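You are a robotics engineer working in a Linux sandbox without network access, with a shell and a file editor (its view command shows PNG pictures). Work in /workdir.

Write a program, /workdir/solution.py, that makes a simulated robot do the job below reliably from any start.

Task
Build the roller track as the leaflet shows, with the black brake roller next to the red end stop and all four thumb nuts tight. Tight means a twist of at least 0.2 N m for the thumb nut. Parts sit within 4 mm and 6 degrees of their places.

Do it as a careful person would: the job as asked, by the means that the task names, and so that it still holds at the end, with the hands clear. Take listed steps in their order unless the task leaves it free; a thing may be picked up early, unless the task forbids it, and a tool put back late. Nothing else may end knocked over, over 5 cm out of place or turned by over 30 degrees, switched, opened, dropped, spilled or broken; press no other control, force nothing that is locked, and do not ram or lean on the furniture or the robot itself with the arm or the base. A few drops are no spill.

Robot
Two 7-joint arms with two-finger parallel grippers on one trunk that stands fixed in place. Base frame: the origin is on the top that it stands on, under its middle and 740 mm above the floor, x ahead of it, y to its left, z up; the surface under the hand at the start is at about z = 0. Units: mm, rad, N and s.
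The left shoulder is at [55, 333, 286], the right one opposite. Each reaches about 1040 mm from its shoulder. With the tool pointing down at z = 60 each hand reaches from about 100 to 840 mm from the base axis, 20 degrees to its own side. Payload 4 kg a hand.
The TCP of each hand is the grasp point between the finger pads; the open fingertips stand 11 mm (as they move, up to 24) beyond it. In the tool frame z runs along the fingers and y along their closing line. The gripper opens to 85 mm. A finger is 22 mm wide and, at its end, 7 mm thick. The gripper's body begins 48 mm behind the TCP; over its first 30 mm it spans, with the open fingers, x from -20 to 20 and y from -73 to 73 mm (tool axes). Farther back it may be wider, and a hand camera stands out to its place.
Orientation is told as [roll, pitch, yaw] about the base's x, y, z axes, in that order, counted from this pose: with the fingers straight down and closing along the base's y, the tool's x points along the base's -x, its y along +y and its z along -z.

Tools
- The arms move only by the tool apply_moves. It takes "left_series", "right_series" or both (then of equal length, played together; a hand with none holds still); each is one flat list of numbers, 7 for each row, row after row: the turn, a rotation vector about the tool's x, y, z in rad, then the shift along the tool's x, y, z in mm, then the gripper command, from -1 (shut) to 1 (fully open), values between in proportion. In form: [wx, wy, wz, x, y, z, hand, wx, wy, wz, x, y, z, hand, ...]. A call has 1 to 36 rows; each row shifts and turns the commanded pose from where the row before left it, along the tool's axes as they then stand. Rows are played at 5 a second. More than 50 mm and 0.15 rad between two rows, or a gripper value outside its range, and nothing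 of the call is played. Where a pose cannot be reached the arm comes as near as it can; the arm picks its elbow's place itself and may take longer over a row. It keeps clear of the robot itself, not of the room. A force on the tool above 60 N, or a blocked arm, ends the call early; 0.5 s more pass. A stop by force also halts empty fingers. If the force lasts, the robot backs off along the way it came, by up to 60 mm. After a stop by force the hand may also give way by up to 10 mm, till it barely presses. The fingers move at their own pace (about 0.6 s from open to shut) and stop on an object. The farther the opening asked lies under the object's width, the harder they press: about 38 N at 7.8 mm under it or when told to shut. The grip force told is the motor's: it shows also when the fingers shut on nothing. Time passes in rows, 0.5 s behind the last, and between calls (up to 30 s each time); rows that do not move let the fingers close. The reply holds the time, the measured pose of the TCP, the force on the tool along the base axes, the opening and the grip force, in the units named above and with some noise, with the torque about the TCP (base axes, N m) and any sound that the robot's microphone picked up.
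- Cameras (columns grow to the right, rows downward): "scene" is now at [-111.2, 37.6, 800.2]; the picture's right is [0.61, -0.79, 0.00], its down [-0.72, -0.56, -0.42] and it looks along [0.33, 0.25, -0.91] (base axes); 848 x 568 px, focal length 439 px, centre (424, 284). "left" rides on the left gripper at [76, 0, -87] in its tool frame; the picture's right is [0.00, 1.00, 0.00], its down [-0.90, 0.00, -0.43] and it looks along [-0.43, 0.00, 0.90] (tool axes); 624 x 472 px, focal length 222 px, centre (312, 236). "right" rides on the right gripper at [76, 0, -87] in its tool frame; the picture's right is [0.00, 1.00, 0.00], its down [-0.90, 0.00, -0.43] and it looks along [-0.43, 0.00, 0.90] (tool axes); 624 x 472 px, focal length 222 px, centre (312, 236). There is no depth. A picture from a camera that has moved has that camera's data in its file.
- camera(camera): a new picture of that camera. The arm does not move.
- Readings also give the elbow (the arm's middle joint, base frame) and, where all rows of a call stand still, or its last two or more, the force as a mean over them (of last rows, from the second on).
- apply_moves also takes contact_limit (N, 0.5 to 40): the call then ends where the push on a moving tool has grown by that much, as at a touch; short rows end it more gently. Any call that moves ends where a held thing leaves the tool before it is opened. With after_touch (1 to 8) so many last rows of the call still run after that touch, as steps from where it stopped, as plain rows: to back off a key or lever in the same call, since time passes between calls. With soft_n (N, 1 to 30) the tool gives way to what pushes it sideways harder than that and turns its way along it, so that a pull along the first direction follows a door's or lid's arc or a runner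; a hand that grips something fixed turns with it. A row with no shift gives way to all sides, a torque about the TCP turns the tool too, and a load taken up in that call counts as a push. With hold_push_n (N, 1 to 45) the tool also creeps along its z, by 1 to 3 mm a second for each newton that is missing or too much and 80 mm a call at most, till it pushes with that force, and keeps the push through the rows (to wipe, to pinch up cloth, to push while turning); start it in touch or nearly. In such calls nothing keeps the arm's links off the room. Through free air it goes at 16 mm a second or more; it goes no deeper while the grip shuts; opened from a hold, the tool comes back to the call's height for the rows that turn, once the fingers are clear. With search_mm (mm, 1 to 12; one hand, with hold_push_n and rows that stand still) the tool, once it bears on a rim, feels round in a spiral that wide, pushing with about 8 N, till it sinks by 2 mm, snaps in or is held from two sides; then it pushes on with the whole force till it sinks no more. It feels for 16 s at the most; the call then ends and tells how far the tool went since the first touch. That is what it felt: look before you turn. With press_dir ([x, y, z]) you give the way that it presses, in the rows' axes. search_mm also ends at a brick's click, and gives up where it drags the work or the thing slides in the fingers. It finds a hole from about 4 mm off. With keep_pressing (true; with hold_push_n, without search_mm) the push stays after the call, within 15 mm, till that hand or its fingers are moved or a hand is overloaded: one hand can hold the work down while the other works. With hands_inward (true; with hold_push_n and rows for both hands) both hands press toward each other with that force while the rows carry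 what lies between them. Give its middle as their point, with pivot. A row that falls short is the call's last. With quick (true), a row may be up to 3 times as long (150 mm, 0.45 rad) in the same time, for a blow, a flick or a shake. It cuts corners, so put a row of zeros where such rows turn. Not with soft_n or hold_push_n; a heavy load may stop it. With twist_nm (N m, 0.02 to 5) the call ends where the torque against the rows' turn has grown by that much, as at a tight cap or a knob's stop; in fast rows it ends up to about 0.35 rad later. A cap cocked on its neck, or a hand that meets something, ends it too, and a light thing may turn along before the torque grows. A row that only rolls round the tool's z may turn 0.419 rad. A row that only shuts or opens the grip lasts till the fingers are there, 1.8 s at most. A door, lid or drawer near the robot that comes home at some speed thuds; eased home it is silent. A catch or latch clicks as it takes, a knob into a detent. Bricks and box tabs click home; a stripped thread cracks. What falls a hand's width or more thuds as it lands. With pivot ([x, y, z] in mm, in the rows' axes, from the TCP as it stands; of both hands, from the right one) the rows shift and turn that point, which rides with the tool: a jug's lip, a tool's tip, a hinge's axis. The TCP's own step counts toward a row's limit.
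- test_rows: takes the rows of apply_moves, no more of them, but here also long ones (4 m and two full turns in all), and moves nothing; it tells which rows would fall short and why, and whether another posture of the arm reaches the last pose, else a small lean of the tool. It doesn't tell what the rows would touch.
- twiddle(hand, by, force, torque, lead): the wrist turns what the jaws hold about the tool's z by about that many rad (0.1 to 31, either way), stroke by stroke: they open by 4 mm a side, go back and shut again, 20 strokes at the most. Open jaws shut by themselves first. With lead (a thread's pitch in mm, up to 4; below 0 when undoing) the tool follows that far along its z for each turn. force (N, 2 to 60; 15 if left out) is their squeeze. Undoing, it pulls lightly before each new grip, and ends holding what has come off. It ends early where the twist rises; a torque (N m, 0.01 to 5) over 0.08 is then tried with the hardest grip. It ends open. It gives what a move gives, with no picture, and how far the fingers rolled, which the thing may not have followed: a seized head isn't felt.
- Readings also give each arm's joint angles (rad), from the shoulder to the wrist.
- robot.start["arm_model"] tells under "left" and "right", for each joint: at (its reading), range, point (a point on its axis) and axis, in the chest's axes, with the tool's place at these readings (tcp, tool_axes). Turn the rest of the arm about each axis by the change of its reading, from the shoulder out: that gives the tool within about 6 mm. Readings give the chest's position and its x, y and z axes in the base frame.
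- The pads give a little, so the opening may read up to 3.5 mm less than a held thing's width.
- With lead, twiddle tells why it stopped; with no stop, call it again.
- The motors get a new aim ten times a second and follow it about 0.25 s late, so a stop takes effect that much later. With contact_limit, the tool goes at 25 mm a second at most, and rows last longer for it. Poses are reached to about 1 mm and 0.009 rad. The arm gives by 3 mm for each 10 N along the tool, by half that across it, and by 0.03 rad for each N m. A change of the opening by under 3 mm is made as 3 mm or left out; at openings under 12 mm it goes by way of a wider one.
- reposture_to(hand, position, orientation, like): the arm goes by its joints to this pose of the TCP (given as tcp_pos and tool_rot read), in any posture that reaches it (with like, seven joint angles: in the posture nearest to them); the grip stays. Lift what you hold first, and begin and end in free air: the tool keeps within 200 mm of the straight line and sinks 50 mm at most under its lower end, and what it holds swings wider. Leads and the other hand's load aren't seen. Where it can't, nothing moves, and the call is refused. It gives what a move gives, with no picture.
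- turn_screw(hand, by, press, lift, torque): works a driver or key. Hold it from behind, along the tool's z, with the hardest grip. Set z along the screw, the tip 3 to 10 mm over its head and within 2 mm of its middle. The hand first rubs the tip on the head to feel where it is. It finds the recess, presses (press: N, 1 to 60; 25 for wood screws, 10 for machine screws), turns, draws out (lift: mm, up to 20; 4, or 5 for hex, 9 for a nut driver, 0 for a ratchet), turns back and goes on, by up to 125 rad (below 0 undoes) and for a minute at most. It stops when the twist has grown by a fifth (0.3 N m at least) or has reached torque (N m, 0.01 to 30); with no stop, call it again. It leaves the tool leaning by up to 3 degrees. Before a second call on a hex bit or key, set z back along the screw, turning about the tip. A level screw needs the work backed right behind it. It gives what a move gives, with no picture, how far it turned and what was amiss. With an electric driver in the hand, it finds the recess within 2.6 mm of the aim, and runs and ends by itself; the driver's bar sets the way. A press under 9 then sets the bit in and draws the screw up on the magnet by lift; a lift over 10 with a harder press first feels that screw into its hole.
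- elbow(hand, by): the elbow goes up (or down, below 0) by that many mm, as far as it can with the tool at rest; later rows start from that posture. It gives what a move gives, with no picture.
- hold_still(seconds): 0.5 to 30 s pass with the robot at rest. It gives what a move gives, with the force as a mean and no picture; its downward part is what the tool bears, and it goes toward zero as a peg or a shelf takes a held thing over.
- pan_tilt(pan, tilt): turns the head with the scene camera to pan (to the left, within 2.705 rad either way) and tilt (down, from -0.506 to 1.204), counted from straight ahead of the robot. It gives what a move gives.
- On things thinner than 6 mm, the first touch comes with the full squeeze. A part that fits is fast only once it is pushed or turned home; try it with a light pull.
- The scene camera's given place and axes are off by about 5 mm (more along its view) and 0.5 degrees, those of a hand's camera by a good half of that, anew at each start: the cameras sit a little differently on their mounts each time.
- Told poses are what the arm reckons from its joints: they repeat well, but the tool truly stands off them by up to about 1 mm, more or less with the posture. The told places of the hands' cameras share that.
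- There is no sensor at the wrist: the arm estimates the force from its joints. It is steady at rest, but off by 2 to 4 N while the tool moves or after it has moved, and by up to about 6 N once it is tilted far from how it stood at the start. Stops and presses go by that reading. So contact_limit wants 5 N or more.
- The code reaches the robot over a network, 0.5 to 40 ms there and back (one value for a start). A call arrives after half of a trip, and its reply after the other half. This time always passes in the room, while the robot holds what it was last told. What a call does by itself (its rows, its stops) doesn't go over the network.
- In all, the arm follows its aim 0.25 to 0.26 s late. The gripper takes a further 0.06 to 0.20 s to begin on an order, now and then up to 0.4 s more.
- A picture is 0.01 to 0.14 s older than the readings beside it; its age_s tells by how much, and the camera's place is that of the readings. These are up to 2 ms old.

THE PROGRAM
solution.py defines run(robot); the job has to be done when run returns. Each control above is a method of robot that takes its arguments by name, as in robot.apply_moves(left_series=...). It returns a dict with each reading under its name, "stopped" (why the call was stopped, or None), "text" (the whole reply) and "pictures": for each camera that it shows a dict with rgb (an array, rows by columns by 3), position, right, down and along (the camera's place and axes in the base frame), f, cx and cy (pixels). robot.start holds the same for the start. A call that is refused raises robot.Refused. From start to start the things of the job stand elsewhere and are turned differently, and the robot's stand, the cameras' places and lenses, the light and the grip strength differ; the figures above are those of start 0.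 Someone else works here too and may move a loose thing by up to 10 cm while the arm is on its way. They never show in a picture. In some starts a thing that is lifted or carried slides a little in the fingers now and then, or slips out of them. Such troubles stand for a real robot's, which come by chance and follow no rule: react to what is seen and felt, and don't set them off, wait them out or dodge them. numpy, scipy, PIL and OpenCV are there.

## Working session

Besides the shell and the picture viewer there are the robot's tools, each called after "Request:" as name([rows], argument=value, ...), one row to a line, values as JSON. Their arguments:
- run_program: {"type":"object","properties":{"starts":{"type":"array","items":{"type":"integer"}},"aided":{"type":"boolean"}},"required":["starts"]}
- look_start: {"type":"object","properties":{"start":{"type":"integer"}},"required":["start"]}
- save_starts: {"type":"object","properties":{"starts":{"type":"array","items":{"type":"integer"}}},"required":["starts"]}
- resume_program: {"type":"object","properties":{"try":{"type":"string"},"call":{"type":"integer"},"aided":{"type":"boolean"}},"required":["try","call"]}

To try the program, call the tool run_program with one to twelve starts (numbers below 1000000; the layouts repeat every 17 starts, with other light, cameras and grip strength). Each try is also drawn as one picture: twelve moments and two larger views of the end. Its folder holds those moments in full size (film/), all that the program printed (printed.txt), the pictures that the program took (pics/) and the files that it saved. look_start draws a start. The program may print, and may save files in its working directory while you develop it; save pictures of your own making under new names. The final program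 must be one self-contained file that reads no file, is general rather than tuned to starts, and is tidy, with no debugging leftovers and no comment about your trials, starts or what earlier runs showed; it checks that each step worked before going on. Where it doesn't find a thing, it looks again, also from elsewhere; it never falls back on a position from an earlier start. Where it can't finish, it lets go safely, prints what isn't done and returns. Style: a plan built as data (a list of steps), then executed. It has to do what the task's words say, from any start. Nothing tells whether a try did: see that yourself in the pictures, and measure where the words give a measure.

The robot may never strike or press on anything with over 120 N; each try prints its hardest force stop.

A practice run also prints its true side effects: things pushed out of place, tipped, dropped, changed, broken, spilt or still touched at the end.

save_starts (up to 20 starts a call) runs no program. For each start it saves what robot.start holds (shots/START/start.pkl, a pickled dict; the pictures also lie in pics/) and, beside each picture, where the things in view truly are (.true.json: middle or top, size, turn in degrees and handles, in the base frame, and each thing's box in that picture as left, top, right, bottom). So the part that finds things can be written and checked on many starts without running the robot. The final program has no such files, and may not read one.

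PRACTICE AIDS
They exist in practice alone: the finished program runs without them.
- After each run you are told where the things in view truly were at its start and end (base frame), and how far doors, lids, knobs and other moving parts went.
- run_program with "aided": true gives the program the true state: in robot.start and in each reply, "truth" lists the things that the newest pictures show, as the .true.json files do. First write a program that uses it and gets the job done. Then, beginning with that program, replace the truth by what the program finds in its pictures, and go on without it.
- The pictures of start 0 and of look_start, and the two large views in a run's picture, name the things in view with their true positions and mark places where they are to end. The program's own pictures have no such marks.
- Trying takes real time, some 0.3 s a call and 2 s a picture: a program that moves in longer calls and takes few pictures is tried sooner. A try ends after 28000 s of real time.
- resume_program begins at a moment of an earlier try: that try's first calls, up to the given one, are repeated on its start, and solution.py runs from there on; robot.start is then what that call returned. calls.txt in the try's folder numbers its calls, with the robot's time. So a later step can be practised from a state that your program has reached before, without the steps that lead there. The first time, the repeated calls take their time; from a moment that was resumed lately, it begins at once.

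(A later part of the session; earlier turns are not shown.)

```bash
cd /workdir && sed -n 1520,1920p solution.py
```

```text
                there, onward = list(self.tiltings(part, lying, spot @ flat_pose(0, 0, 0, yaw), tilt)), 0.0
                if there and (part is UPSIDE_DOWN or not tilt):
                    then = ON_ITS_RIM if tilt else part
                    laid = flat_pose(*spot[:2, 3], then.levels[0], yaw)
                    onward = min((move.cost for move in self.tiltings(then, laid, laid)), default=np.inf)
                moves += [replace(move, cost=move.cost + onward / 2 + 3 * (not tilt)) for move in there]
        return [move for move in moves if np.isfinite(move.cost)]

    def sweeps(self, part, lying, _):
        """Ways to push a nut out from between the ends of the bars. The hand leans away from the nearer stud."""
        x, y, _ = apply(inverse(self.frame), lying[:3, 3])
        behind = max(x - 30, SLOTS[5] + 25) if x > 0 else min(x + 30, SLOTS[0] - 28)
        tips = self.frame @ nudge([behind, 0.8 * np.clip(y, -48, 48), 10, y / 130, 0, 0])
        goal = pose(self.frame[:3, 0] * (np.sign(x) * (BAR_END + 30) - behind)) @ lying
        moves = []
        for arm, yaw in product(self.arms, (0, np.pi)):
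            grip = inverse(lying) @ tips @ tool_pose(0, 0, finger_tip(0), yaw)
            tools = np.array([lying, goal, lifted(part, lying), lifted(part, goal)]) @ grip
            cost = 2 + effort(arm, self.room, tools, hand_spheres(30)).max() + self.distance_cost(arm, tools)[0]
            moves += [Move(cost, arm, part, lying, goal, grip, sweep=True)] * int(np.isfinite(cost))
        return moves

    def choose(self, pieces, goal):
        """The best move that the robot can make with any of the pieces. What lies on the frame comes first."""
        for usual in (self.moves, self.relays):
            moves = []
            for piece in pieces:
                part = piece.part
                kinds = [self.rightings if part.tipped else self.exchanges if part.upright else usual]
                if self.in_pocket(part, piece.pose):
                    kinds = [self.sweeps] + kinds * (part is NUT)
                bonus = 3 * piece.quality + 5 * self.on_frame(piece.pose, part.half[0])
                moves += [replace(move, cost=move.cost - bonus)
                          for ways in kinds for move in ways(part, piece.pose, goal)]
            for move in sorted(moves, key=lambda move: move.cost)[:30]:
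                self.use(move.arm)
                pick, put = (lifted(move.part, placed) @ move.grip for placed in (move.lying, move.goal))
                if move.arm.can_pass([pick, move.lying @ move.grip, pick, put, move.goal @ move.grip]) and (
                        move.taking is None or self.other(move.arm).can_pass([move.goal @ move.taking], later=True)):
                    self.move = move
                    return move
        return None

    # ------------------------------------------------------------ handling parts

    def approach(self, part, goal, within):
        """Bring a hand over a part that lies within a distance of its goal, and measure the part from there."""
        pictures, fresh = self.pictures(part), None
        for _ in range(40):
            view = fresh or next(pictures, None)
            if view is None:
                break
            pieces = [piece for piece in self.find(part, view) if apart(piece.pose, goal) < within]
            if view is fresh:
                pieces = [piece for piece in pieces if piece.is_at(move.lying)] or pieces
            move = self.choose(pieces, goal)
            if move is None:
                fresh = None
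                continue
            arm, kind = move.arm, move.part
            over = above(move.lying @ move.grip, kind.opening)
            for older in self.views:
                older.outdated.append(move.lying)
            measured = view is fresh and apart(view.tool, over) < 25 and angle_between(view.tool, over) < 0.3
            arm.opening = kind.opening
            if arm.parked or not measured:
                self.travel(arm, over)
            if measured:
                return move
            fresh = self.look(arm, part in self.upset or self.on_frame(move.lying, kind.half[0]))
        raise Trouble(f"no {part.name} found within reach")

    def sidestep(self, part, lying):
        """How far the fingers keep off a roller's middle, to pass a close neighbour."""
        if part not in ROLLERS:
            return 0.0
        pieces = [piece for kind in ROLLERS for piece in self.find(kind, self.views[0])]
        others = [apply(inverse(lying), piece.pose[:3, 3]) for piece in pieces]
        return -1.6 * np.sign(sum(np.sign(y) for x, y, _ in others if abs(x) < 60 and 20 < abs(y) < 41))

    def pick(self, move):
        """Grip a part, and see where along it the fingers have closed."""
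        arm, part = move.arm, move.part
        grip = move.lying @ flat_pose(0, self.sidestep(part, move.lying), 0) @ move.grip
        arm.settle(raised(grip, part.half[2] - part.tip_level + 12), 0.9 if part in ROLLERS else 1.8)
        arm.reach_down(grip[2, 3])
        arm.grip(0)
        if not arm.holds(part):
            raise Trouble(f"the fingers did not get the {part.name}")
        along, _, up = apply(move.grip @ inverse(arm.tool), move.lying[:3, 3])
        arm.load = part, inverse(move.grip) @ flat_pose(along, 0, up)
        if part.tipped:    # down here its outline is lost in the hand's shadow
            return
        self.measure_load(arm, arm.look(), [1.5, 0.4, 0.3, 0.002, 0.004, 0.003], min(part.half[0], 110))
        if apart(arm.tool @ arm.load[1], move.lying) > 15:
            self.release(arm, part.opening)
            raise Trouble(f"the {part.name} no longer lies where it was seen")

    @staticmethod
    def measure_load(arm, view, spread=(1.0, 0.4, 1.5, 0.003, 0.02, 0.003), reach=45):
        """Update how the part sits in the fingers. A large slide or turn needs clear evidence."""
        part, hold = arm.load
        expected = view.tool @ hold
        best, share = fit(view, part.model, expected, spread, (5, 3, 2, 2))
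        guesses = [] if NUT in (part, part.upright) else [slid(view, part, expected, reach)]
        if share < part.well_seen:
            guesses += [expected @ nudge([slide, 0, drop, 0, tilt, 0])
                        for slide, drop, tilt in product((0, -8, 8), (0, -6), (0, -0.15, 0.15))]
        for guess in guesses:
            placed, other = fit(view, part.model, guess, [4, 0.4, 3, 0.003, 0.05, 0.003], (10, 6, 3, 2))
            if other > share + 0.12 or np.linalg.norm((guess - expected)[:3, 3]) > 8 and other > share + 0.02:
                best, share = placed, other
        if share < 0.3:
            raise Trouble(f"the {part.name} is not in the fingers as it should be")
        arm.load = part, inverse(view.tool) @ best

    def insert(self, step, move):
        """Carry the part over its seat, measure both in one picture, and set it in."""
        arm, part = move.arm, step.part
        turned = inverse(self.frame @ flat_pose(*step.seat)) @ move.goal
        outward = self.frame[:3, 1] * np.sign(step.seat[1]) * (part is RAIL)
        hover = pose(-24 * outward) @ lifted(part, move.goal) @ flat_pose(22 * (part is NUT), 0, 0)
        lead = (STUD_TOP if part in (RAIL, NUT) else BAR_TOP) + part.half[2] + 7 - step.seat[2]
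        ends = np.outer((-1, 1), [{RAIL: STUD_X, NUT: 0}.get(part, BAR_Y), 0, 0]) - UP * part.half[2]
        for _ in range(3):
            if self.on_frame(arm.tool) and arm.is_caught():
                return
            self.travel(arm, hover @ inverse(arm.load[1]))
            view = arm.look()
            self.measure_load(arm, view)
            hold = arm.load[1]
            seat = self.seat_in(view, step, [(part.body, view.tool @ hold)]) @ turned @ inverse(hold)
            if np.isinf(effort(arm, self.room, seat[None], hand_spheres(part.opening))[0]):
                break
            arm.settle(raised(seat, lead), 0.6, apply(hold, ends))
            met_rim = arm.sink(seat[2, 3])
            if part is RAIL and arm.tool[2, 3] < seat[2, 3] + 8:
                arm.jiggle()
            if not arm.holds(part):
                break
            if met_rim and part not in (RAIL, NUT):    # it may have tipped in the fingers, with one end on a bar
                self.measure_load(arm, arm.look())
                if not is_in_seat(part, arm.tool @ arm.load[1], seat @ hold):
                    continue
            if arm.tool[2, 3] < seat[2, 3] + (3.5 if part in (RAIL, NUT) else 7) and apart(arm.tool, seat) < 4:
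                return
        if not (arm.holds(part) and self.on_frame(arm.tool) and arm.is_caught()):
            raise Trouble(f"the {part.name} did not go into its seat")

    def hand_over(self, move):
        """Pass a fallen part to the other hand, which gets it upright, and lay it down again."""
        giver, taker, part = move.arm, self.other(move.arm), move.part
        self.travel(giver, move.goal @ inverse(giver.load[1]))
        self.measure_load(giver, giver.look())
        grip = giver.tool @ giver.load[1] @ move.taking
        taker.opening = part.upright.opening + 12
        self.travel(taker, grip @ STAND_OFF)
        if not taker.ease(grip):
            taker.grip(0)
        leaving = giver if taker.holds(part.upright) else taker
        taker.load = part.upright, inverse(move.taking) @ ON_SIDE
        leaving.load = None
        leaving.grip(part.opening if leaving is giver else part.upright.opening + 12)
        self.arm = self.other(leaving)
        leaving.line(leaving.aim @ STAND_OFF)
        self.recover()

    def sweep(self, move):
        """Push a nut out of the frame with shut fingers, and look."""
        arm, start = move.arm, move.lying @ move.grip
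        self.travel(arm, above(start, 0))
        arm.grip(0)
        arm.settle(raised(start, 62), 1.2)
        arm.lower(start[2, 3])
        arm.press(between(arm.aim, move.goal @ inverse(move.lying) @ arm.aim, 5.0))
        arm.line(raised(arm.aim, 65))
        return self.release(arm, move.part.opening)

    def set_down(self, arm, spot):
        """Lay the part on the table."""
        self.travel(arm, lifted(arm.load[0], spot) @ inverse(arm.load[1]))
        with suppress(Trouble):
            self.measure_load(arm, arm.look())
        arm.ease(raised(spot, -2) @ inverse(arm.load[1]))

    def release(self, arm, opening, in_depth=False):
        """Let go, rise and look at the place."""
        arm.load = None
        arm.grip(opening)
        arm.line(above(arm.aim, opening), 20)
        return self.look(arm, in_depth)

    def recover(self):
        """After trouble: empty the hand with care, and see how things stand."""
        arm = self.arm
        if arm is None or arm.parked:
            return
        with suppress(Trouble):
            self.use(arm)
        if arm.load is not None and arm.holds(arm.load[0]):
            part, hold = arm.load
            placed = arm.aim @ hold
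            yaws = heading(placed) + np.array([0, -0.8, 0.8, 1.6])
            spots = list(islice(self.free_spots(part, placed[:3, 3], yaws), 400))
            costs = [effort(arm, self.room, [spot, lifted(part, spot)] @ inverse(hold), arm.spheres).max()
                     + row_count(arm.polar_now(), arm.polar([spot] @ inverse(hold))[0]) / 30 for spot in spots]
            for index in np.argsort(costs)[:np.isfinite(costs).sum()][:15:5]:
                with suppress(Trouble, self.robot.Refused):
                    self.set_down(arm, spots[index])
                    break
            if arm.holds(part):
                arm.ease(raised(arm.aim, part.half[2] - (arm.aim @ hold)[2, 3] - 2))
        self.release(arm, max(arm.width + 7, 34))

    # ------------------------------------------------------------ the plan's actions

    def survey(self, _):
        """Find the frame, the wall and the leaflet."""
        if self.views:
            pan, tilt = self.robot.start["head pan, tilt"]
            self.robot.pan_tilt(pan=pan + 0.35 * (-1) ** len(self.views), tilt=min(tilt, 1.1))
            self.look_from_head()
        else:
            for view in [arm.first_view for arm in self.arms] + [View(self.robot.start["pictures"]["scene"])]:
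                self.keep(view)
        score, frame = search_frame(self.views)
        if score < 0.4:
            raise Trouble("the frame is not in view")
        self.room.find_wall(frame)
        self.frame = flat_pose(*frame[:3, 3], heading(self.room.wall) - ACROSS)
        behind = TABLE.inside(self.frame @ flat_pose(0, 195, 0), 400, 135)
        score, self.room.leaflet = search_leaflet(self.views, TABLE, behind, self.frame, heading(self.room.wall))
        if score < 0.45:
            raise Trouble("the leaflet is not in view")

    def calibrate(self, _):
        """Let each hand see the frame from several sides; that measures the frame and the hand's camera."""
        tops = apply(self.frame, np.vstack(FRAME_TOPS))
        views = {}
        for arm in reversed(self.arms):
            self.use(arm)
            arm.opening, arm.mount, views[arm] = 85, MOUNT, []
            for spin in sorted((0.9, 2.4, 3.9, 5.4), reverse=bool(arm.polar_now()[3] > np.pi)):
                cost, tool = self.viewpoint(arm, tops, 150, (spin - 0.3, spin, spin + 0.3))
                if cost < 7:
                    self.travel(arm, tool)
                    views[arm].append(arm.look())
        frame, doubt = self.frame, 20.0
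        for arm in sorted(self.arms, key=lambda arm: np.linalg.norm(arm.shoulder - frame[:3, 3])):
            shifts = (0, -9, 9, -18, 18) if doubt > 1 else (0,)    # one edge of a slot can pass for the other
            results = [calibrate(views[arm], frame @ flat_pose(shift, 0, 0), doubt) for shift in shifts]
            error, measured, share = max(results, key=lambda result: result[2])
            if share < 0.45:
                raise Trouble("the frame was not seen well")
            arm.mount = MOUNT @ error
            for view in views[arm]:
                view.camera = view.tool @ arm.mount
                del view.free
            frame, doubt = levelled(measured), 0.7
        views = sum(views.values(), [])
        self.frame = frame if stop_end_votes(views, frame) > 0 else frame @ flat_pose(0, 0, 0, np.pi)
        leaflet = self.room.leaflet
        window = Window(*leaflet[:2, 3], 300, 300, 2.5)
        score, place = search_leaflet(views, window, window.inside(leaflet, 40, 40), frame, heading(leaflet))
        self.room.leaflet = place if score > 0.6 else leaflet
        for view in views:
            self.room.note(view)
        self.views.appendleft(views[-1])

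    def fit(self, step):
        """Take a part to its seat, by way of a spot on the table if no hand reaches both."""
        part, goal = step.part, self.frame @ flat_pose(*step.seat)
        covered = self.attempt > 0 and part in (ROLLER, RAIL) and self.is_covered(step)
        for leg in range(6):
            move = self.approach(part, goal, part.half[0] if covered and leg == 0 else np.inf)
            if move.sweep:
                self.sweep(move)
                continue
            placed = self.seated(step, self.views[0]) if overlap(part, move.lying, goal) else None
            if placed is None:
                self.pick(move)
                if move.taking is not None:
                    self.hand_over(move)
                    continue
                if move.relay:
                    self.set_down(move.arm, move.goal)
                    self.release(move.arm, move.part.opening)
                    continue
                self.insert(step, move)
                placed = self.seated(step, self.release(move.arm, part.opening, part is RAIL))
            if placed is not None:
                self.fitted[step] = placed
                return
            break
        raise Trouble(f"the {part.name} is not in its seat")

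    def wrenches(self, stud):
        """For each hand and lean, the ranges of yaws in which it can turn a nut, each with its worth."""
        backs = grid((-7, 0, 7), np.array([-1, 1]) * (NUT.opening / 2 + 15), [finger_tip(NUT.opening) - 6])
        for arm, lean in product(self.arms, (0, -0.3, 0.3, -0.42, 0.42)):
            grip = NUT.grip(0, lean)
            room_for_elbow = self.room.to_wall(np.array([arm.shoulder, (arm.shoulder + stud) / 2])).min()
            half = np.clip((room_for_elbow - 140) / 130, 1.2, 2.4)
            yaws = np.arctan2(*(stud - arm.shoulder)[1::-1]) + np.pi + np.arange(-half, half + 0.01, 0.1)
            tools = np.array([flat_pose(*stud, yaw) @ grip for yaw in yaws])
            free = (arm.leeway(tools) > 0.05) & (self.room.clearance(tools, hand_spheres(NUT.opening)) > 12)
            x, y, _ = ride(inverse(self.frame) @ tools, backs).T
            past_stop = ((np.abs(x - SLOTS[5]) > STOP.half[1] + 3) | (np.abs(y) > STOP.half[0] + 3)).all(0)
            worth = (0.3 if lean else 1) * (1.5 if arm is self.arm else 1)
            for usable, share in ((free & past_stop, 1), (free, 0.05)):    # open fingers can brush the end stop
                for low, high in stretches(yaws, usable):
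                    if high - low > 0.55:
                        yield share * worth * (high - low), Wrench(arm, stud, lean, low, high)

    def tighten(self, step):
        """Run a nut down and on past its seat, until the pads slip and the wrist feels it resist."""
        stud = apply(self.frame, [*step.seat[:2], NUT_TIGHT + 0.5])
        _, wrench = max(self.wrenches(stud), key=lambda way: way[0], default=(0, None))
        if wrench is None:
            raise Trouble("no hand can turn this nut")
        arm = wrench.arm
        self.use(arm)
        arm.opening = NUT.opening
        over = above(wrench.tool(wrench.yaw), NUT.opening)
        if apart(arm.aim, over) > 8 or angle_between(arm.aim, over) > 0.1:
            self.travel(arm, over)
            self.look(arm)
        nut = self.seated(step, self.views[0])
        if nut is None:
            fitting = next(other for other in PLAN if other.seat == step.seat)
            self.fitted.pop(fitting, None)
            self.turned[step.seat] = 0.0
            self.fit(fitting)
            raise Trouble("the nut had left its stud")
        wrench.put_on(nut)
        for _ in range(4):    # the thread may take only after some turns
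            goal = max(THREAD + OVERRUN, self.turned[step.seat] + 2 * np.pi)
            while self.turned[step.seat] < goal:
                self.turned[step.seat] += wrench.turn(goal + 0.3 - self.turned[step.seat])
            tight = wrench.meets_resistance()
            if tight:
                break
        wrench.turn(1.5)    # a stop by twist eases back a little, so a plain stroke comes last
        if self.seated(step, self.release(arm, NUT.opening)) is None or not tight:
            raise Trouble("the nut is not tight")

    def inspect(self, _):
        """See that all parts are still in their seats."""
        unseen = list(self.fitted)
        for target in (None, *unseen):
            if target is None:
                view = self.look_at(self.frame[:3, 3], 120, 190)
            elif target in unseen:
                view = self.look_at(self.fitted[target][:3, 3], 40, 150)
            else:
                continue
            unseen = [step for step in unseen if view is None or self.seated(step, view) is None]
        if unseen:
            raise Trouble("not confirmed: " + ", ".join(step.text for step in unseen))

    def leave(self):
        for arm in sorted(self.arms, key=lambda arm: arm is not self.arm):
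            with suppress(Trouble):
                self.park(arm)

    def carry_out(self, step):
        """Try a step several times. Returns whether it is done."""
        for attempt in range(1 if step.action == "inspect" else ATTEMPTS):
            self.attempt, self.move = attempt, None
            try:
                getattr(self, step.action)(step)
                return True
            except (Trouble, self.robot.Refused) as trouble:
                print(f"{step.text}: {trouble}")
                self.upset.add(step.part)
                self.failed += [self.move] if self.move else []
            with suppress(Trouble, self.robot.Refused):
                self.recover()
        return False


def overlap(part, a, b):
    """Whether two poses of a part can only be the same piece."""
    along, across = np.abs(apply(inverse(b), a[:3, 3])[:2])
    return along < 1.2 * part.half[0] and across < part.half[1] + 6


def stretches(values, chosen):
    """The first and the last value of each unbroken run of chosen ones."""
    changes = np.flatnonzero(np.diff(np.concatenate([[0], chosen, [0]])))
    return zip(values[changes[::2]], values[changes[1::2] - 1])


def run(robot):
    job = Job(robot)
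    left_to_do = list(PLAN)
    while left_to_do and job.carry_out(left_to_do[0]):
        left_to_do.pop(0)
    if job.frame is not None:
        job.leave()
    print("Not done: " + "; ".join(step.text for step in left_to_do) if left_to_do else "The track is built.")
```

Request:
run_program(starts=[1025,1026,1027,1028,1029,1030,1031,1032])

```text
start 1025: the program ran to its end; ended at 1125 s after 613 calls; force stops 0; side effects: none; picture: runs/066_start1025/film.png
truly, at the start (base frame, mm): track roller middle [143.0, 811.0, 22.0], turned 127.0 degrees; track roller middle [169.0, 776.0, 22.0], turned 127.0 degrees; track roller middle [221.0, 707.0, 22.0], turned 127.0 degrees; track roller middle [247.0, 673.0, 22.0], turned 127.0 degrees; brake roller middle [192.0, 746.0, 22.0], turned 127.0 degrees; end stop middle [338.0, 37.0, 26.0], turned -172.0 degrees; guide rail middle [328.0, 205.0, 16.0], turned -1.0 degrees; guide rail middle [307.0, 152.0, 16.0], turned -1.0 degrees; thumb nut middle [98.0, 63.0, 8.0], turned -175.0 degrees; thumb nut middle [168.0, 86.0, 8.0], turned -2.0 degrees; thumb nut middle [286.0, 53.0, 8.0], turned 86.0 degrees; thumb nut middle [288.0, 5.0, 8.0], turned 83.0 degrees; roller rest middle [193.0, 744.0, 6.0], turned -53.0 degrees; network card middle [330.0, -100.0, 26.0], turned -90.0 degrees; roll guide middle [235.0, -75.0, 27.0], turned -90.0 degrees; roll guide middle [235.0, -125.0, 27.0], turned -90.0 degrees
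truly, at the end (base frame, mm): track roller middle [255.0, 396.0, 30.0], turned 90.0 degrees; track roller middle [255.0, 446.0, 30.0], turned 90.0 degrees; track roller middle [255.0, 496.0, 30.0], turned 90.0 degrees; track roller middle [255.0, 545.0, 30.0], turned 90.0 degrees; brake roller middle [255.0, 345.0, 30.0], turned 90.0 degrees; end stop middle [256.0, 305.0, 40.0], turned -90.0 degrees; guide rail middle [186.0, 421.0, 56.0], turned 90.0 degrees; guide rail middle [322.0, 421.0, 56.0], turned 90.0 degrees; thumb nut middle [323.0, 268.0, 56.0], turned 86.0 degrees; thumb nut middle [187.0, 268.0, 56.0], turned -7.0 degrees; thumb nut middle [187.0, 572.0, 56.0], turned 123.0 degrees; thumb nut middle [323.0, 572.0, 56.0], turned 46.0 degrees; spare printer cover middle [325.0, -695.0, 32.0], turned -90.0 degrees; battery pack middle [175.0, -730.0, 28.0], turned -90.0 degrees; bearing clip middle [165.0, -670.0, 9.0], turned -90.0 degrees; bearing clip middle [165.0, -615.0, 9.0], turned -90.0 degrees
tighten thumb nut 2: the nut is not tight
tighten thumb nut 2: the nut had left its stud
The track is built.

start 1026: the program ran to its end; ended at 1535 s after 828 calls; force stops 0; side effects: none; picture: runs/066_start1026/film.png
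truly, at the start (base frame, mm): track roller middle [241.0, 901.0, 22.0], turned 81.0 degrees; track roller middle [234.0, 859.0, 22.0], turned 81.0 degrees; track roller middle [220.0, 774.0, 22.0], turned 81.0 degrees; track roller middle [213.0, 731.0, 22.0], turned 81.0 degrees; brake roller middle [228.0, 822.0, 22.0], turned 81.0 degrees; end stop middle [384.0, 103.0, 26.0], turned 79.0 degrees; guide rail middle [408.0, 255.0, 16.0], turned 0.0 degrees; guide rail middle [438.0, 205.0, 16.0], turned -2.0 degrees; thumb nut middle [74.0, 159.0, 8.0], turned 175.0 degrees; thumb nut middle [185.0, 48.0, 8.0], turned 174.0 degrees; thumb nut middle [131.0, 236.0, 8.0], turned 111.0 degrees; thumb nut middle [244.0, 84.0, 8.0], turned 75.0 degrees; leaflet middle [609.0, 572.0, 133.0], turned -92.0 degrees; network card middle [380.0, -50.0, 26.0], turned -90.0 degrees; roll guide middle [285.0, -25.0, 27.0], turned -90.0 degrees; roll guide middle [285.0, -75.0, 27.0], turned -90.0 degrees
truly, at the end (base frame, mm): track roller middle [305.0, 595.0, 30.0], turned 90.0 degrees; track roller middle [305.0, 446.0, 30.0], turned 90.0 degrees; track roller middle [305.0, 545.0, 30.0], turned 90.0 degrees; track roller middle [305.0, 495.0, 30.0], turned 90.0 degrees; brake roller middle [305.0, 395.0, 30.0], turned 90.0 degrees; end stop middle [306.0, 355.0, 40.0], turned 90.0 degrees; guide rail middle [373.0, 471.0, 56.0], turned 90.0 degrees; guide rail middle [237.0, 470.0, 56.0], turned 90.0 degrees; thumb nut middle [373.0, 318.0, 56.0], turned 133.0 degrees; thumb nut middle [237.0, 318.0, 56.0], turned 130.0 degrees; thumb nut middle [373.0, 622.0, 56.0], turned 112.0 degrees; thumb nut middle [237.0, 622.0, 56.0], turned 119.0 degrees; battery pack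 middle [225.0, -680.0, 28.0], turned -90.0 degrees; spare printer cover middle [375.0, -645.0, 32.0], turned -90.0 degrees; bearing clip middle [215.0, -620.0, 9.0], turned -90.0 degrees; bearing clip middle [215.0, -565.0, 9.0], turned -90.0 degrees
fit thumb nut 3: the fingers did not get the thumb nut
fit thumb nut 4: no thumb nut found within reach
fit thumb nut 4: no thumb nut found within reach
The track is built.

start 1027: the program ran to its end; ended at 1089 s after 634 calls; force stops 0; side effects: none; picture: runs/066_start1027/film.png
truly, at the start (base frame, mm): track roller middle [284.0, 596.0, 22.0], turned 92.0 degrees; track roller middle [285.0, 553.0, 22.0], turned 92.0 degrees; track roller middle [288.0, 467.0, 22.0], turned 92.0 degrees; track roller middle [289.0, 424.0, 22.0], turned 92.0 degrees; brake roller middle [286.0, 515.0, 22.0], turned 92.0 degrees; end stop middle [558.0, -95.0, 26.0], turned -76.0 degrees; guide rail middle [281.0, -41.0, 16.0], turned 1.0 degrees; guide rail middle [247.0, -94.0, 16.0], turned -4.0 degrees; thumb nut middle [129.0, -149.0, 8.0], turned 2.0 degrees; thumb nut middle [132.0, -249.0, 8.0], turned 163.0 degrees; thumb nut middle [368.0, -198.0, 8.0], turned 29.0 degrees; thumb nut middle [295.0, -201.0, 8.0], turned 23.0 degrees; leaflet middle [564.0, 217.0, 133.0], turned -77.0 degrees; roller rest middle [286.0, 512.0, 6.0], turned -88.0 degrees
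truly, at the end (base frame, mm): track roller middle [305.0, 146.0, 30.0], turned 90.0 degrees; track roller middle [305.0, 196.0, 30.0], turned 90.0 degrees; track roller middle [305.0, 246.0, 30.0], turned 90.0 degrees; track roller middle [305.0, 296.0, 30.0], turned 90.0 degrees; brake roller middle [304.0, 95.0, 30.0], turned 90.0 degrees; end stop middle [306.0, 55.0, 40.0], turned 90.0 degrees; guide rail middle [236.0, 171.0, 56.0], turned -90.0 degrees; guide rail middle [372.0, 171.0, 56.0], turned 90.0 degrees; thumb nut middle [237.0, 322.0, 56.0], turned -122.0 degrees; thumb nut middle [237.0, 18.0, 56.0], turned 76.0 degrees; thumb nut middle [373.0, 18.0, 56.0], turned -35.0 degrees; thumb nut middle [373.0, 322.0, 56.0], turned -129.0 degrees; yellow route label middle [266.0, 856.0, 75.0], turned -90.0 degrees; spare printer base middle [301.0, -720.0, 28.0], turned -90.0 degrees; purple route label middle [266.0, 917.0, 75.0], turned -90.0 degrees; narrow label roll middle [405.0, -505.0, 37.0], turned 0.0 degrees
fit the end stop: stopped in row 7 (left hand): the held thing left the tool; the commanded pose is now the measured one
fit guide rail 2: the guide rail is not in its seat
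fit thumb nut 2: the fingers did not get the thumb nut
The track is built.

start 1028: the program ran to its end; ended at 948 s after 535 calls; force stops 0; side effects: none; picture: runs/066_start1028/film.png
truly, at the start (base frame, mm): track roller middle [188.0, 692.0, 22.0], turned 114.0 degrees; track roller middle [205.0, 653.0, 22.0], turned 114.0 degrees; track roller middle [240.0, 574.0, 22.0], turned 114.0 degrees; track roller middle [258.0, 535.0, 22.0], turned 114.0 degrees; brake roller middle [221.0, 618.0, 22.0], turned 114.0 degrees; end stop middle [437.0, -86.0, 26.0], turned 124.0 degrees; guide rail middle [241.0, 51.0, 16.0], turned 2.0 degrees; guide rail middle [335.0, 4.0, 16.0], turned 1.0 degrees; thumb nut middle [185.0, -52.0, 8.0], turned 153.0 degrees; thumb nut middle [108.0, -159.0, 8.0], turned 177.0 degrees; thumb nut middle [291.0, -52.0, 8.0], turned -5.0 degrees; thumb nut middle [283.0, -147.0, 8.0], turned 90.0 degrees; leaflet middle [574.0, 303.0, 133.0], turned -93.0 degrees; roll guide middle [285.0, -225.0, 27.0], turned -90.0 degrees; network card middle [380.0, -250.0, 26.0], turned -90.0 degrees; roller rest middle [222.0, 616.0, 6.0], turned -66.0 degrees
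truly, at the end (base frame, mm): track roller middle [305.0, 246.0, 30.0], turned 90.0 degrees; track roller middle [304.0, 295.0, 30.0], turned 90.0 degrees; track roller middle [305.0, 345.0, 30.0], turned 90.0 degrees; track roller middle [304.0, 396.0, 30.0], turned 90.0 degrees; brake roller middle [305.0, 195.0, 30.0], turned 90.0 degrees; end stop middle [304.0, 155.0, 40.0], turned 90.0 degrees; guide rail middle [237.0, 270.0, 56.0], turned -90.0 degrees; guide rail middle [373.0, 269.0, 56.0], turned 90.0 degrees; thumb nut middle [237.0, 118.0, 56.0], turned 95.0 degrees; thumb nut middle [373.0, 118.0, 56.0], turned -157.0 degrees; thumb nut middle [237.0, 422.0, 56.0], turned 19.0 degrees; thumb nut middle [373.0, 422.0, 56.0], turned 116.0 degrees; spare printer base middle [301.0, -620.0, 28.0], turned -90.0 degrees; bearing clip middle [215.0, -765.0, 9.0], turned -90.0 degrees; spare printer cover middle [375.0, -845.0, 32.0], turned -90.0 degrees; bearing clip middle [215.0, -820.0, 9.0], turned -90.0 degrees
fit the end stop: stopped in row 5 (left hand): the held thing left the tool; the commanded pose is now the measured one
The track is built.

start 1029: the program ran to its end; ended at 894 s after 524 calls; force stops 0; side effects: none; picture: runs/066_start1029/film.png
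truly, at the start (base frame, mm): track roller middle [176.0, 461.0, 22.0], turned 108.0 degrees; track roller middle [190.0, 420.0, 22.0], turned 108.0 degrees; track roller middle [216.0, 338.0, 22.0], turned 108.0 degrees; track roller middle [230.0, 297.0, 22.0], turned 108.0 degrees; brake roller middle [201.0, 384.0, 22.0], turned 108.0 degrees; end stop middle [416.0, -238.0, 26.0], turned -95.0 degrees; guide rail middle [101.0, -152.0, 16.0], turned 178.0 degrees; guide rail middle [340.0, -197.0, 16.0], turned 0.0 degrees; thumb nut middle [147.0, -256.0, 8.0], turned 91.0 degrees; thumb nut middle [288.0, -331.0, 8.0], turned 54.0 degrees; thumb nut middle [282.0, -253.0, 8.0], turned 60.0 degrees; thumb nut middle [500.0, -306.0, 8.0], turned -158.0 degrees; leaflet middle [547.0, 77.0, 133.0], turned -77.0 degrees; roller rest middle [202.0, 382.0, 6.0], turned -72.0 degrees; yellow route label middle [266.0, 756.0, 75.0], turned -90.0 degrees
truly, at the end (base frame, mm): track roller middle [306.0, 96.0, 30.0], turned 90.0 degrees; track roller middle [306.0, 45.0, 30.0], turned 90.0 degrees; track roller middle [306.0, 146.0, 30.0], turned 90.0 degrees; track roller middle [304.0, 196.0, 30.0], turned 90.0 degrees; brake roller middle [305.0, -5.0, 30.0], turned 90.0 degrees; end stop middle [305.0, -45.0, 40.0], turned -90.0 degrees; guide rail middle [236.0, 70.0, 56.0], turned 90.0 degrees; guide rail middle [373.0, 71.0, 56.0], turned 90.0 degrees; thumb nut middle [373.0, -82.0, 56.0], turned 81.0 degrees; thumb nut middle [373.0, 222.0, 56.0], turned 135.0 degrees; thumb nut middle [237.0, 222.0, 56.0], turned -17.0 degrees; thumb nut middle [237.0, -82.0, 56.0], turned 125.0 degrees; yellow route label middle [266.0, 756.0, 75.0], turned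 -90.0 degrees; purple route label middle [266.0, 817.0, 75.0], turned -90.0 degrees; narrow label roll middle [405.0, -605.0, 37.0], turned 0.0 degrees; print head middle [305.0, -605.0, 19.0], turned -90.0 degrees
The track is built.

start 1030: the program ran to its end; ended at 902 s after 540 calls; force stops 0; side effects: none; picture: runs/066_start1030/film.png
truly, at the start (base frame, mm): track roller middle [342.0, 493.0, 22.0], turned 65.0 degrees; track roller middle [324.0, 454.0, 22.0], turned 65.0 degrees; track roller middle [287.0, 376.0, 22.0], turned 65.0 degrees; track roller middle [269.0, 337.0, 22.0], turned 65.0 degrees; brake roller middle [308.0, 420.0, 22.0], turned 65.0 degrees; end stop middle [396.0, -285.0, 26.0], turned -56.0 degrees; guide rail middle [340.0, -145.0, 16.0], turned 0.0 degrees; guide rail middle [340.0, -197.0, 16.0], turned 0.0 degrees; thumb nut middle [124.0, -137.0, 8.0], turned 79.0 degrees; thumb nut middle [162.0, -331.0, 8.0], turned 64.0 degrees; thumb nut middle [255.0, -263.0, 8.0], turned 118.0 degrees; thumb nut middle [472.0, -405.0, 8.0], turned -88.0 degrees; leaflet middle [560.0, 98.0, 133.0], turned -91.0 degrees; roller rest middle [306.0, 418.0, 6.0], turned -115.0 degrees
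truly, at the end (base frame, mm): track roller middle [306.0, 196.0, 30.0], turned 90.0 degrees; track roller middle [305.0, 146.0, 30.0], turned 90.0 degrees; track roller middle [306.0, 46.0, 30.0], turned 90.0 degrees; track roller middle [304.0, 96.0, 30.0], turned 90.0 degrees; brake roller middle [305.0, -5.0, 30.0], turned 90.0 degrees; end stop middle [305.0, -45.0, 40.0], turned -90.0 degrees; guide rail middle [237.0, 69.0, 56.0], turned -90.0 degrees; guide rail middle [373.0, 70.0, 56.0], turned 90.0 degrees; thumb nut middle [237.0, 222.0, 56.0], turned -16.0 degrees; thumb nut middle [237.0, -82.0, 56.0], turned -34.0 degrees; thumb nut middle [373.0, 222.0, 56.0], turned -23.0 degrees; thumb nut middle [373.0, -82.0, 56.0], turned -96.0 degrees; narrow label roll middle [405.0, -605.0, 37.0], turned 0.0 degrees; print head middle [305.0, -605.0, 19.0], turned -90.0 degrees; platen roller middle [229.0, -602.0, 17.0], turned 0.0 degrees; spare printer base middle [301.0, -820.0, 28.0], turned -90.0 degrees
fit guide rail 2: the guide rail is not in its seat
The track is built.

start 1031: the program ran to its end; ended at 825 s after 490 calls; force stops 0; side effects: none; picture: runs/066_start1031/film.png
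truly, at the start (base frame, mm): track roller middle [382.0, 506.0, 22.0], turned 80.0 degrees; track roller middle [375.0, 463.0, 22.0], turned 80.0 degrees; track roller middle [360.0, 378.0, 22.0], turned 80.0 degrees; track roller middle [353.0, 336.0, 22.0], turned 80.0 degrees; brake roller middle [368.0, 426.0, 22.0], turned 80.0 degrees; end stop middle [393.0, -277.0, 26.0], turned -87.0 degrees; guide rail middle [345.0, -145.0, 16.0], turned -5.0 degrees; guide rail middle [379.0, -211.0, 16.0], turned 2.0 degrees; thumb nut middle [63.0, -101.0, 8.0], turned -158.0 degrees; thumb nut middle [71.0, -208.0, 8.0], turned -167.0 degrees; thumb nut middle [157.0, -234.0, 8.0], turned 104.0 degrees; thumb nut middle [185.0, -289.0, 8.0], turned -103.0 degrees; roller rest middle [368.0, 423.0, 6.0], turned -100.0 degrees; leaflet middle [592.0, 201.0, 133.0], turned -88.0 degrees; yellow route label middle [266.0, 756.0, 75.0], turned -90.0 degrees; purple route label middle [266.0, 817.0, 75.0], turned -90.0 degrees
truly, at the end (base frame, mm): track roller middle [305.0, 45.0, 30.0], turned 90.0 degrees; track roller middle [305.0, 95.0, 30.0], turned 90.0 degrees; track roller middle [305.0, 145.0, 30.0], turned 90.0 degrees; track roller middle [304.0, 195.0, 30.0], turned 90.0 degrees; brake roller middle [304.0, -5.0, 30.0], turned 90.0 degrees; end stop middle [305.0, -45.0, 40.0], turned -90.0 degrees; guide rail middle [237.0, 69.0, 56.0], turned -90.0 degrees; guide rail middle [374.0, 70.0, 56.0], turned 90.0 degrees; thumb nut middle [237.0, 222.0, 56.0], turned 167.0 degrees; thumb nut middle [373.0, 222.0, 56.0], turned 53.0 degrees; thumb nut middle [237.0, -82.0, 56.0], turned 96.0 degrees; thumb nut middle [373.0, -82.0, 56.0], turned -89.0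 degrees; yellow route label middle [266.0, 756.0, 75.0], turned -90.0 degrees; purple route label middle [266.0, 817.0, 75.0], turned -90.0 degrees; narrow label roll middle [405.0, -605.0, 37.0], turned 0.0 degrees; print head middle [305.0, -605.0, 19.0], turned -90.0 degrees
The track is built.

start 1032: the program ran to its end; ended at 962 s after 522 calls; force stops 0; side effects: none; picture: runs/066_start1032/film.png
truly, at the start (base frame, mm): track roller middle [262.0, 946.0, 22.0], turned 110.0 degrees; track roller middle [277.0, 906.0, 22.0], turned 110.0 degrees; track roller middle [307.0, 825.0, 22.0], turned 110.0 degrees; track roller middle [321.0, 785.0, 22.0], turned 110.0 degrees; brake roller middle [290.0, 871.0, 22.0], turned 110.0 degrees; end stop middle [407.0, 172.0, 26.0], turned 156.0 degrees; guide rail middle [438.0, 514.0, 16.0], turned -96.0 degrees; guide rail middle [383.0, 312.0, 16.0], turned 0.0 degrees; thumb nut middle [40.0, 183.0, 8.0], turned 7.0 degrees; thumb nut middle [191.0, 99.0, 8.0], turned -12.0 degrees; thumb nut middle [200.0, 194.0, 8.0], turned 81.0 degrees; thumb nut middle [247.0, 257.0, 8.0], turned 62.0 degrees; leaflet middle [587.0, 593.0, 133.0], turned -89.0 degrees; network card middle [380.0, 0.0, 26.0], turned -90.0 degrees; roll guide middle [285.0, 25.0, 27.0], turned -90.0 degrees; roll guide middle [285.0, -25.0, 27.0], turned -90.0 degrees
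truly, at the end (base frame, mm): track roller middle [305.0, 496.0, 30.0], turned 90.0 degrees; track roller middle [306.0, 645.0, 30.0], turned 90.0 degrees; track roller middle [304.0, 546.0, 30.0], turned 90.0 degrees; track roller middle [304.0, 596.0, 30.0], turned 90.0 degrees; brake roller middle [305.0, 445.0, 30.0], turned 90.0 degrees; end stop middle [305.0, 405.0, 40.0], turned 90.0 degrees; guide rail middle [373.0, 520.0, 56.0], turned -90.0 degrees; guide rail middle [237.0, 521.0, 56.0], turned 90.0 degrees; thumb nut middle [373.0, 368.0, 56.0], turned -75.0 degrees; thumb nut middle [237.0, 368.0, 56.0], turned -60.0 degrees; thumb nut middle [373.0, 672.0, 56.0], turned -23.0 degrees; battery pack middle [225.0, -630.0, 28.0], turned -90.0 degrees; spare printer cover middle [375.0, -595.0, 32.0], turned -90.0 degrees; bearing clip middle [215.0, -570.0, 9.0], turned -90.0 degrees; bearing clip middle [215.0, -515.0, 9.0], turned -90.0 degrees; spare printer base middle [301.0, -370.0, 28.0], turned -90.0 degrees
The track is built.
```

View /workdir/runs/066_start1032/film.png

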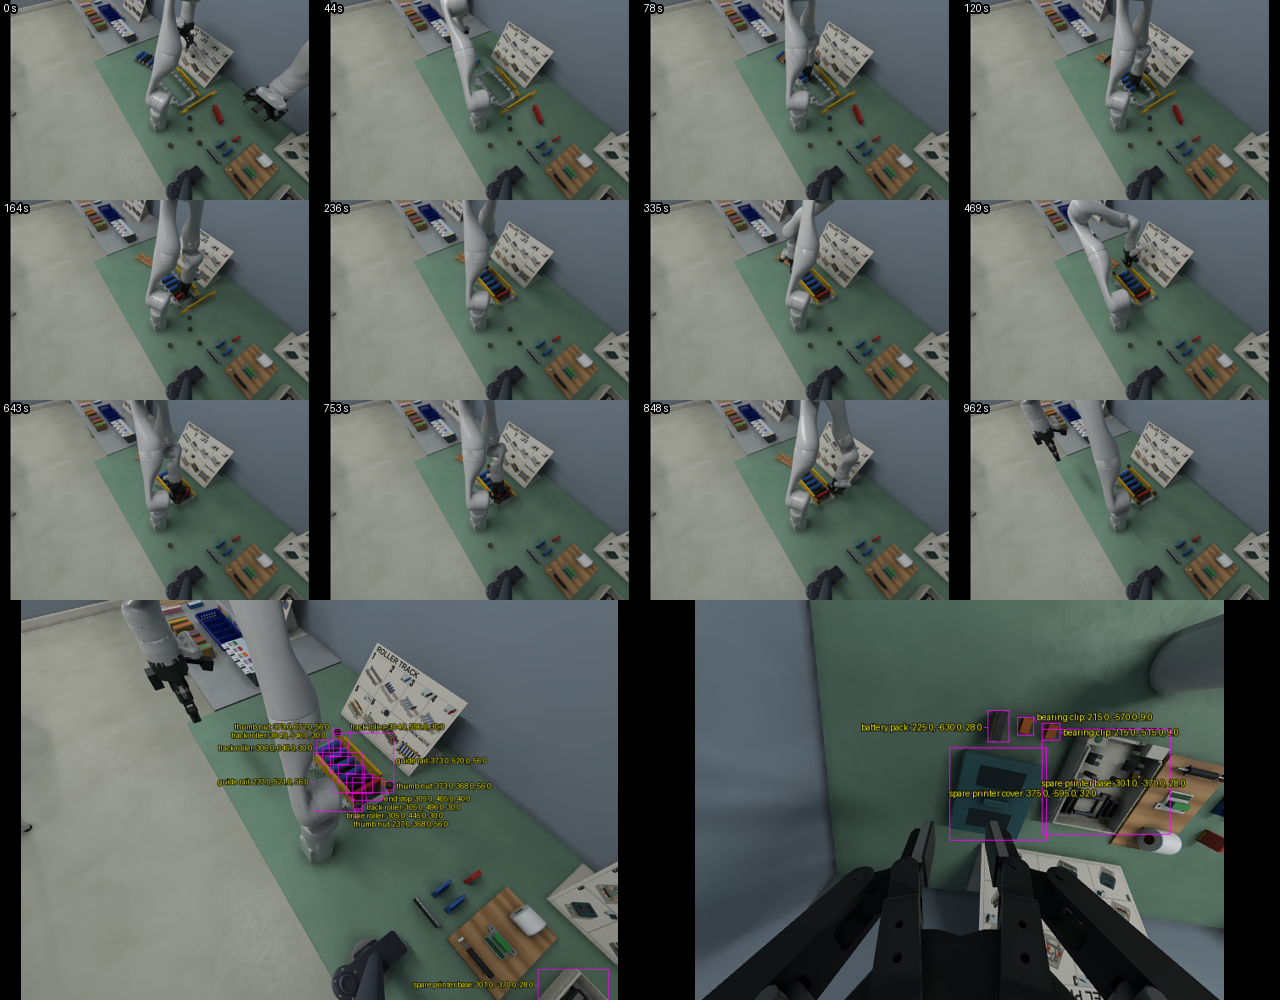

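View /workdir/runs/066_start1026/film.png

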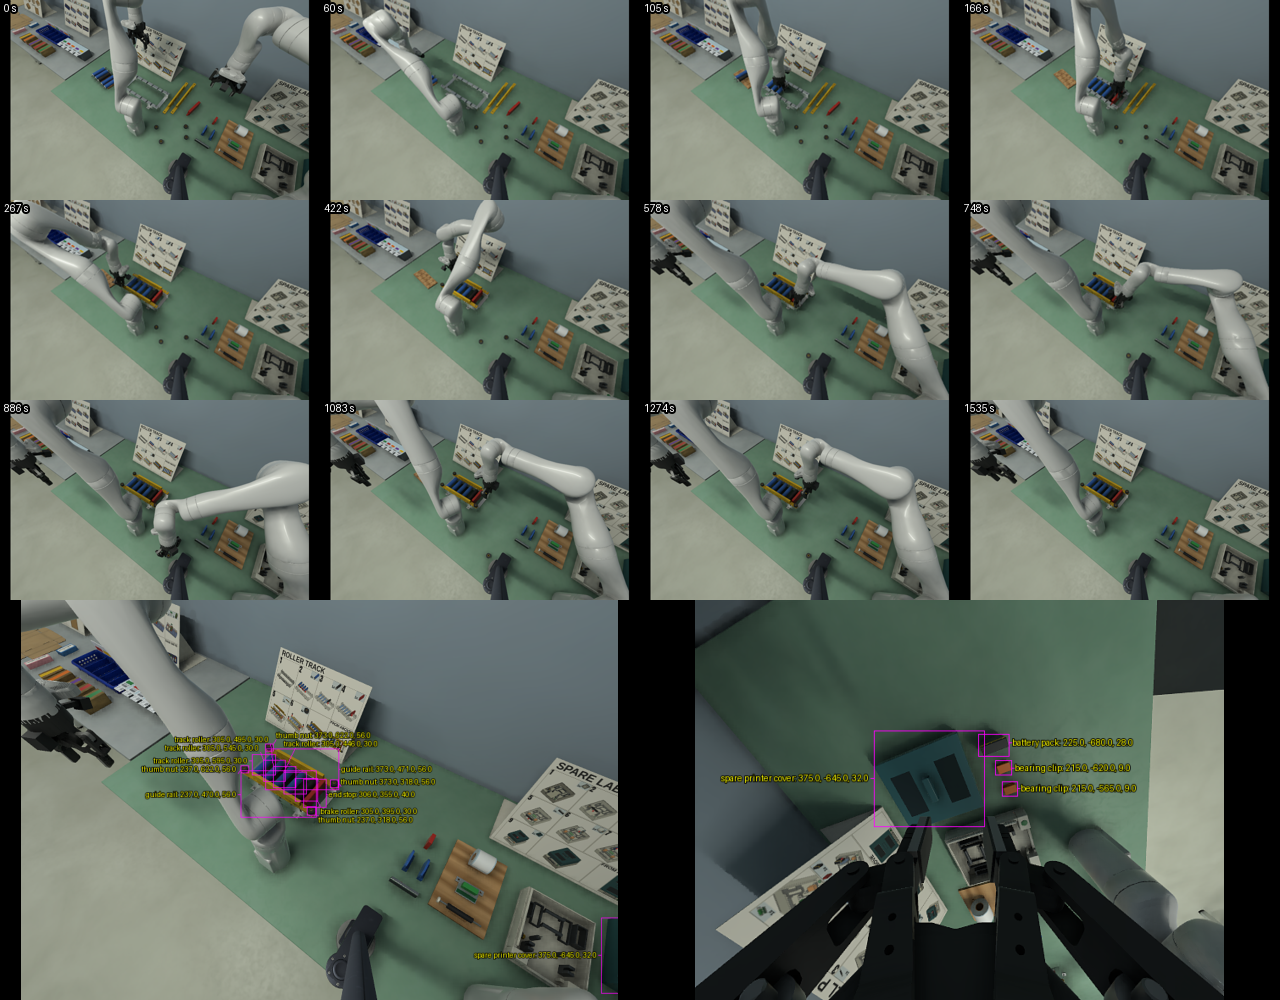

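```bash
cd /workdir; ls runs/066_start1026 runs/066_start1026/film; ls runs/066_start1026/pics | wc -l; ls runs/066_start1032/pics | tail -6; head -c 1500 runs/066_start1026/calls.txt; cat t9.py
```

```text
runs/066_start1026:
calls.txt
film
film.png
pics
printed.txt
solution.py

runs/066_start1026/film:
00_0s.png
01_60s.png
02_105s.png
03_166s.png
04_267s.png
05_422s.png
06_578s.png
07_748s.png
08_886s.png
09_1083s.png
10_1274s.png
11_1535s.png
278
571_left.json
571_left.png
573_left.json
573_left.png
575_left.json
575_left.png
1 4.5 s apply_moves
2 7.0 s apply_moves
3 7.0 s camera
4 10.4 s apply_moves
5 10.4 s camera
6 13.1 s apply_moves
7 13.2 s camera
8 17.4 s apply_moves
9 17.4 s camera
10 25.6 s apply_moves
11 27.2 s apply_moves
12 34.6 s reposture_to
13 38.4 s apply_moves
14 42.1 s apply_moves
15 42.1 s camera
16 44.3 s apply_moves
17 44.3 s camera
18 47.6 s apply_moves
19 47.6 s camera
20 50.8 s apply_moves
21 50.8 s camera
22 53.9 s test_rows
23 57.2 s apply_moves
24 57.2 s camera
25 57.4 s test_rows
26 58.5 s apply_moves
27 60.4 s apply_moves
28 61.5 s apply_moves
29 61.6 s camera
30 65.0 s apply_moves
31 65.0 s camera
32 66.0 s apply_moves
33 67.1 s apply_moves
34 69.0 s apply_moves
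35 70.4 s apply_moves
36 71.7 s apply_moves
37 71.7 s camera
38 72.0 s test_rows
39 73.9 s apply_moves
40 74.0 s camera
41 74.1 s test_rows
42 75.2 s apply_moves
43 77.1 s apply_moves
44 78.3 s apply_moves
45 78.3 s camera
46 81.7 s apply_moves
47 81.7 s camera
48 82.7 s apply_moves
49 83.9 s apply_moves
50 85.0 s apply_moves
51 86.9 s apply_moves
52 88.3 s apply_moves
53 89.6 s apply_moves
54 89.6 s camera
55 89.9 s test_rows
56 91.9 s apply_moves
57 91.9 s camera
58 92.2 s test_rows
59 93.4 s apply_moves
60 95.3 s apply_moves
61 96.4 s apply_moves
62 96.5 s camera
63 99.7 s apply_moves
64 99.7 s camera
65 100.7 s apply_moves
66 101.8 s apply_moves
67 103.8 s apply_moves
68 105.1 s apply_moves
69 106.4 s apply_moves
70 106.5 s camera
71 106.9 s test_rows
72 110.0 s apply_moves
73 110.0 s camera
74 110.2 s testfrom dv import *
import re,sys
# true turn of each nut between its fitting and the end of its tightening
for run in sorted(glob.glob(f'runs/{int(sys.argv[1]):03d}_*')):
    P={int(f[-8:-4]):f for f in glob.glob(run+'/c[0-9]*.pkl')};out=[]
    calls=[L(run+f'/s{k:02d}.pkl')['call'] for k in range(10,19)];F=L(run+'/s10.pkl')['frame']
    lines=open(run+'/log.txt').read()
    for i in range(4):
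        a,b=calls[2*i+1],calls[2*i+2];ys=[]
        for n in sorted(P):
            if a<=n<=b:
                x=[x for x in L(P[n])['truth'] if x['name']=='thumb nut' and np.hypot(*(apply(inverse(F),x['centre'])[:2]-STUDS[i]))<4]
                if x: ys.append((x[0]['yaw'],x[0]['centre'][2]))
        out.append('z%.0f->%.0f turn %.2f'%(ys[0][1],ys[-1][1],36+np.radians((ys[0][0]-ys[-1][0]-np.degrees(36))%360)))
    print(run[5:],' | '.join(out))
```

```bash
cd /workdir && ls runs/066_start1032/pics | grep png | tail -5; tail -8 runs/066_start1032/calls.txt; cat mont.py; ls runs/066_start1026/pics | grep png | sed -n '60,140p' | tr '\n' ' '
```

```text
489_right.png
494_left.png
571_left.png
573_left.png
575_left.png
515 952.6 s apply_moves
516 953.5 s apply_moves
517 953.5 s camera
518 955.4 s apply_moves
519 955.4 s camera
520 958.1 s apply_moves
521 958.2 s camera
522 962.0 s apply_moves
import sys,cv2,numpy as np
def mont(files,out,cols,scale=1.0,labels=None):
    ims=[]
    for i,f in enumerate(files):
        im=cv2.imread(f) if isinstance(f,str) else f.copy()
        if scale!=1: im=cv2.resize(im,None,fx=scale,fy=scale,interpolation=cv2.INTER_AREA if scale<1 else cv2.INTER_CUBIC)
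        l=labels[i] if labels else (f[-28:] if isinstance(f,str) else str(i))
        cv2.putText(im,l,(4,16),0,0.5,(0,255,255),1)
        ims.append(im)
    h=max(i.shape[0] for i in ims);w=max(i.shape[1] for i in ims)
    rows=(len(ims)+cols-1)//cols
    M=np.zeros((h*rows,w*cols,3),np.uint8)
    for k,im in enumerate(ims):
        M[k//cols*h:k//cols*h+im.shape[0],k%cols*w:k%cols*w+im.shape[1]]=im
    cv2.imwrite(out,M)
if __name__=='__main__':
    mont(sys.argv[4:],sys.argv[1],int(sys.argv[2]),float(sys.argv[3]))
349_left.png 353_right.png 361_right.png 362_scene.png 364_right.png 367_right.png 369_right.png 376_right.png 378_right.png 389_right.png 391_right.png 542_right.png 546_right.png 548_right.png 550_scene.png 553_right.png 555_right.png 558_right.png 562_right.png 564_right.png 568_left.png 570_left.png 573_left.png 578_right.png 580_right.png 584_left.png 586_left.png 588_left.png 590_left.png 593_left.png 595_left.png 597_left.png 607_left.png 617_left.png 628_left.png 638_left.png 649_right.png 652_right.png 653_scene.png 655_right.png 658_left.png 660_left.png 662_left.png 667_right.png 669_right.png 674_left.png 676_left.png 678_left.png 680_left.png 682_left.png 684_left.png 686_left.png 696_left.png 707_left.png 717_left.png 727_left.png 743_right.png 746_right.png 747_scene.png 749_right.png 753_right.png 755_right.png 759_left.png 761_left.png 763_left.png 768_right.png 770_right.png 779_right.png 781_right.png 785_right.png 788_right.png 790_right.png 797_right.png 799_right.png 805_right.png 808_left.png 882_left.png 884_left.png 886_left.png 888_left.png 
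```

View /workdir/runs/066_start1032/pics/575_left.png

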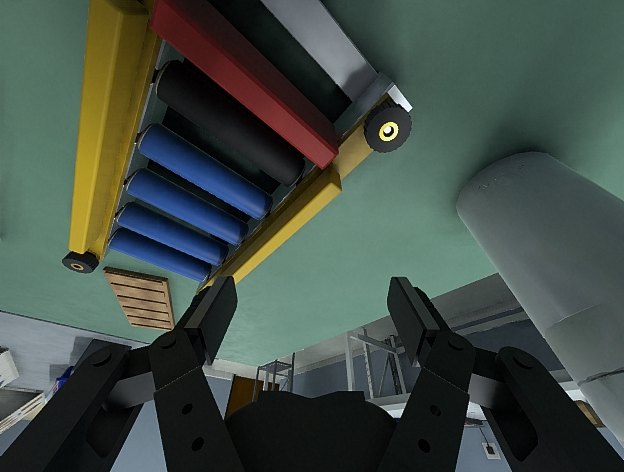

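```bash
cd /workdir && P=runs/066_start1032/pics; python3 mont.py v/m1.png 2 1.0 $P/571_left.png $P/573_left.png; P=runs/066_start1026/pics; python3 mont.py v/m2.png 4 0.6 $P/349_left.png $P/353_right.png $P/361_right.png $P/362_scene.png $P/364_right.png $P/367_right.png $P/369_right.png $P/376_right.png $P/546_right.png $P/548_right.png $P/550_scene.png $P/553_right.png $P/555_right.png $P/558_right.png $P/562_right.png $P/564_right.png; python3 mont.py v/m3.png 4 0.6 $P/578_right.png $P/580_right.png $P/649_right.png $P/652_right.png $P/667_right.png $P/669_right.png $P/743_right.png $P/746_right.png $P/753_right.png $P/755_right.png $P/768_right.png $P/770_right.png $P/779_right.png $P/781_right.png $P/785_right.png $P/788_right.png
```

```text
(no output)
```

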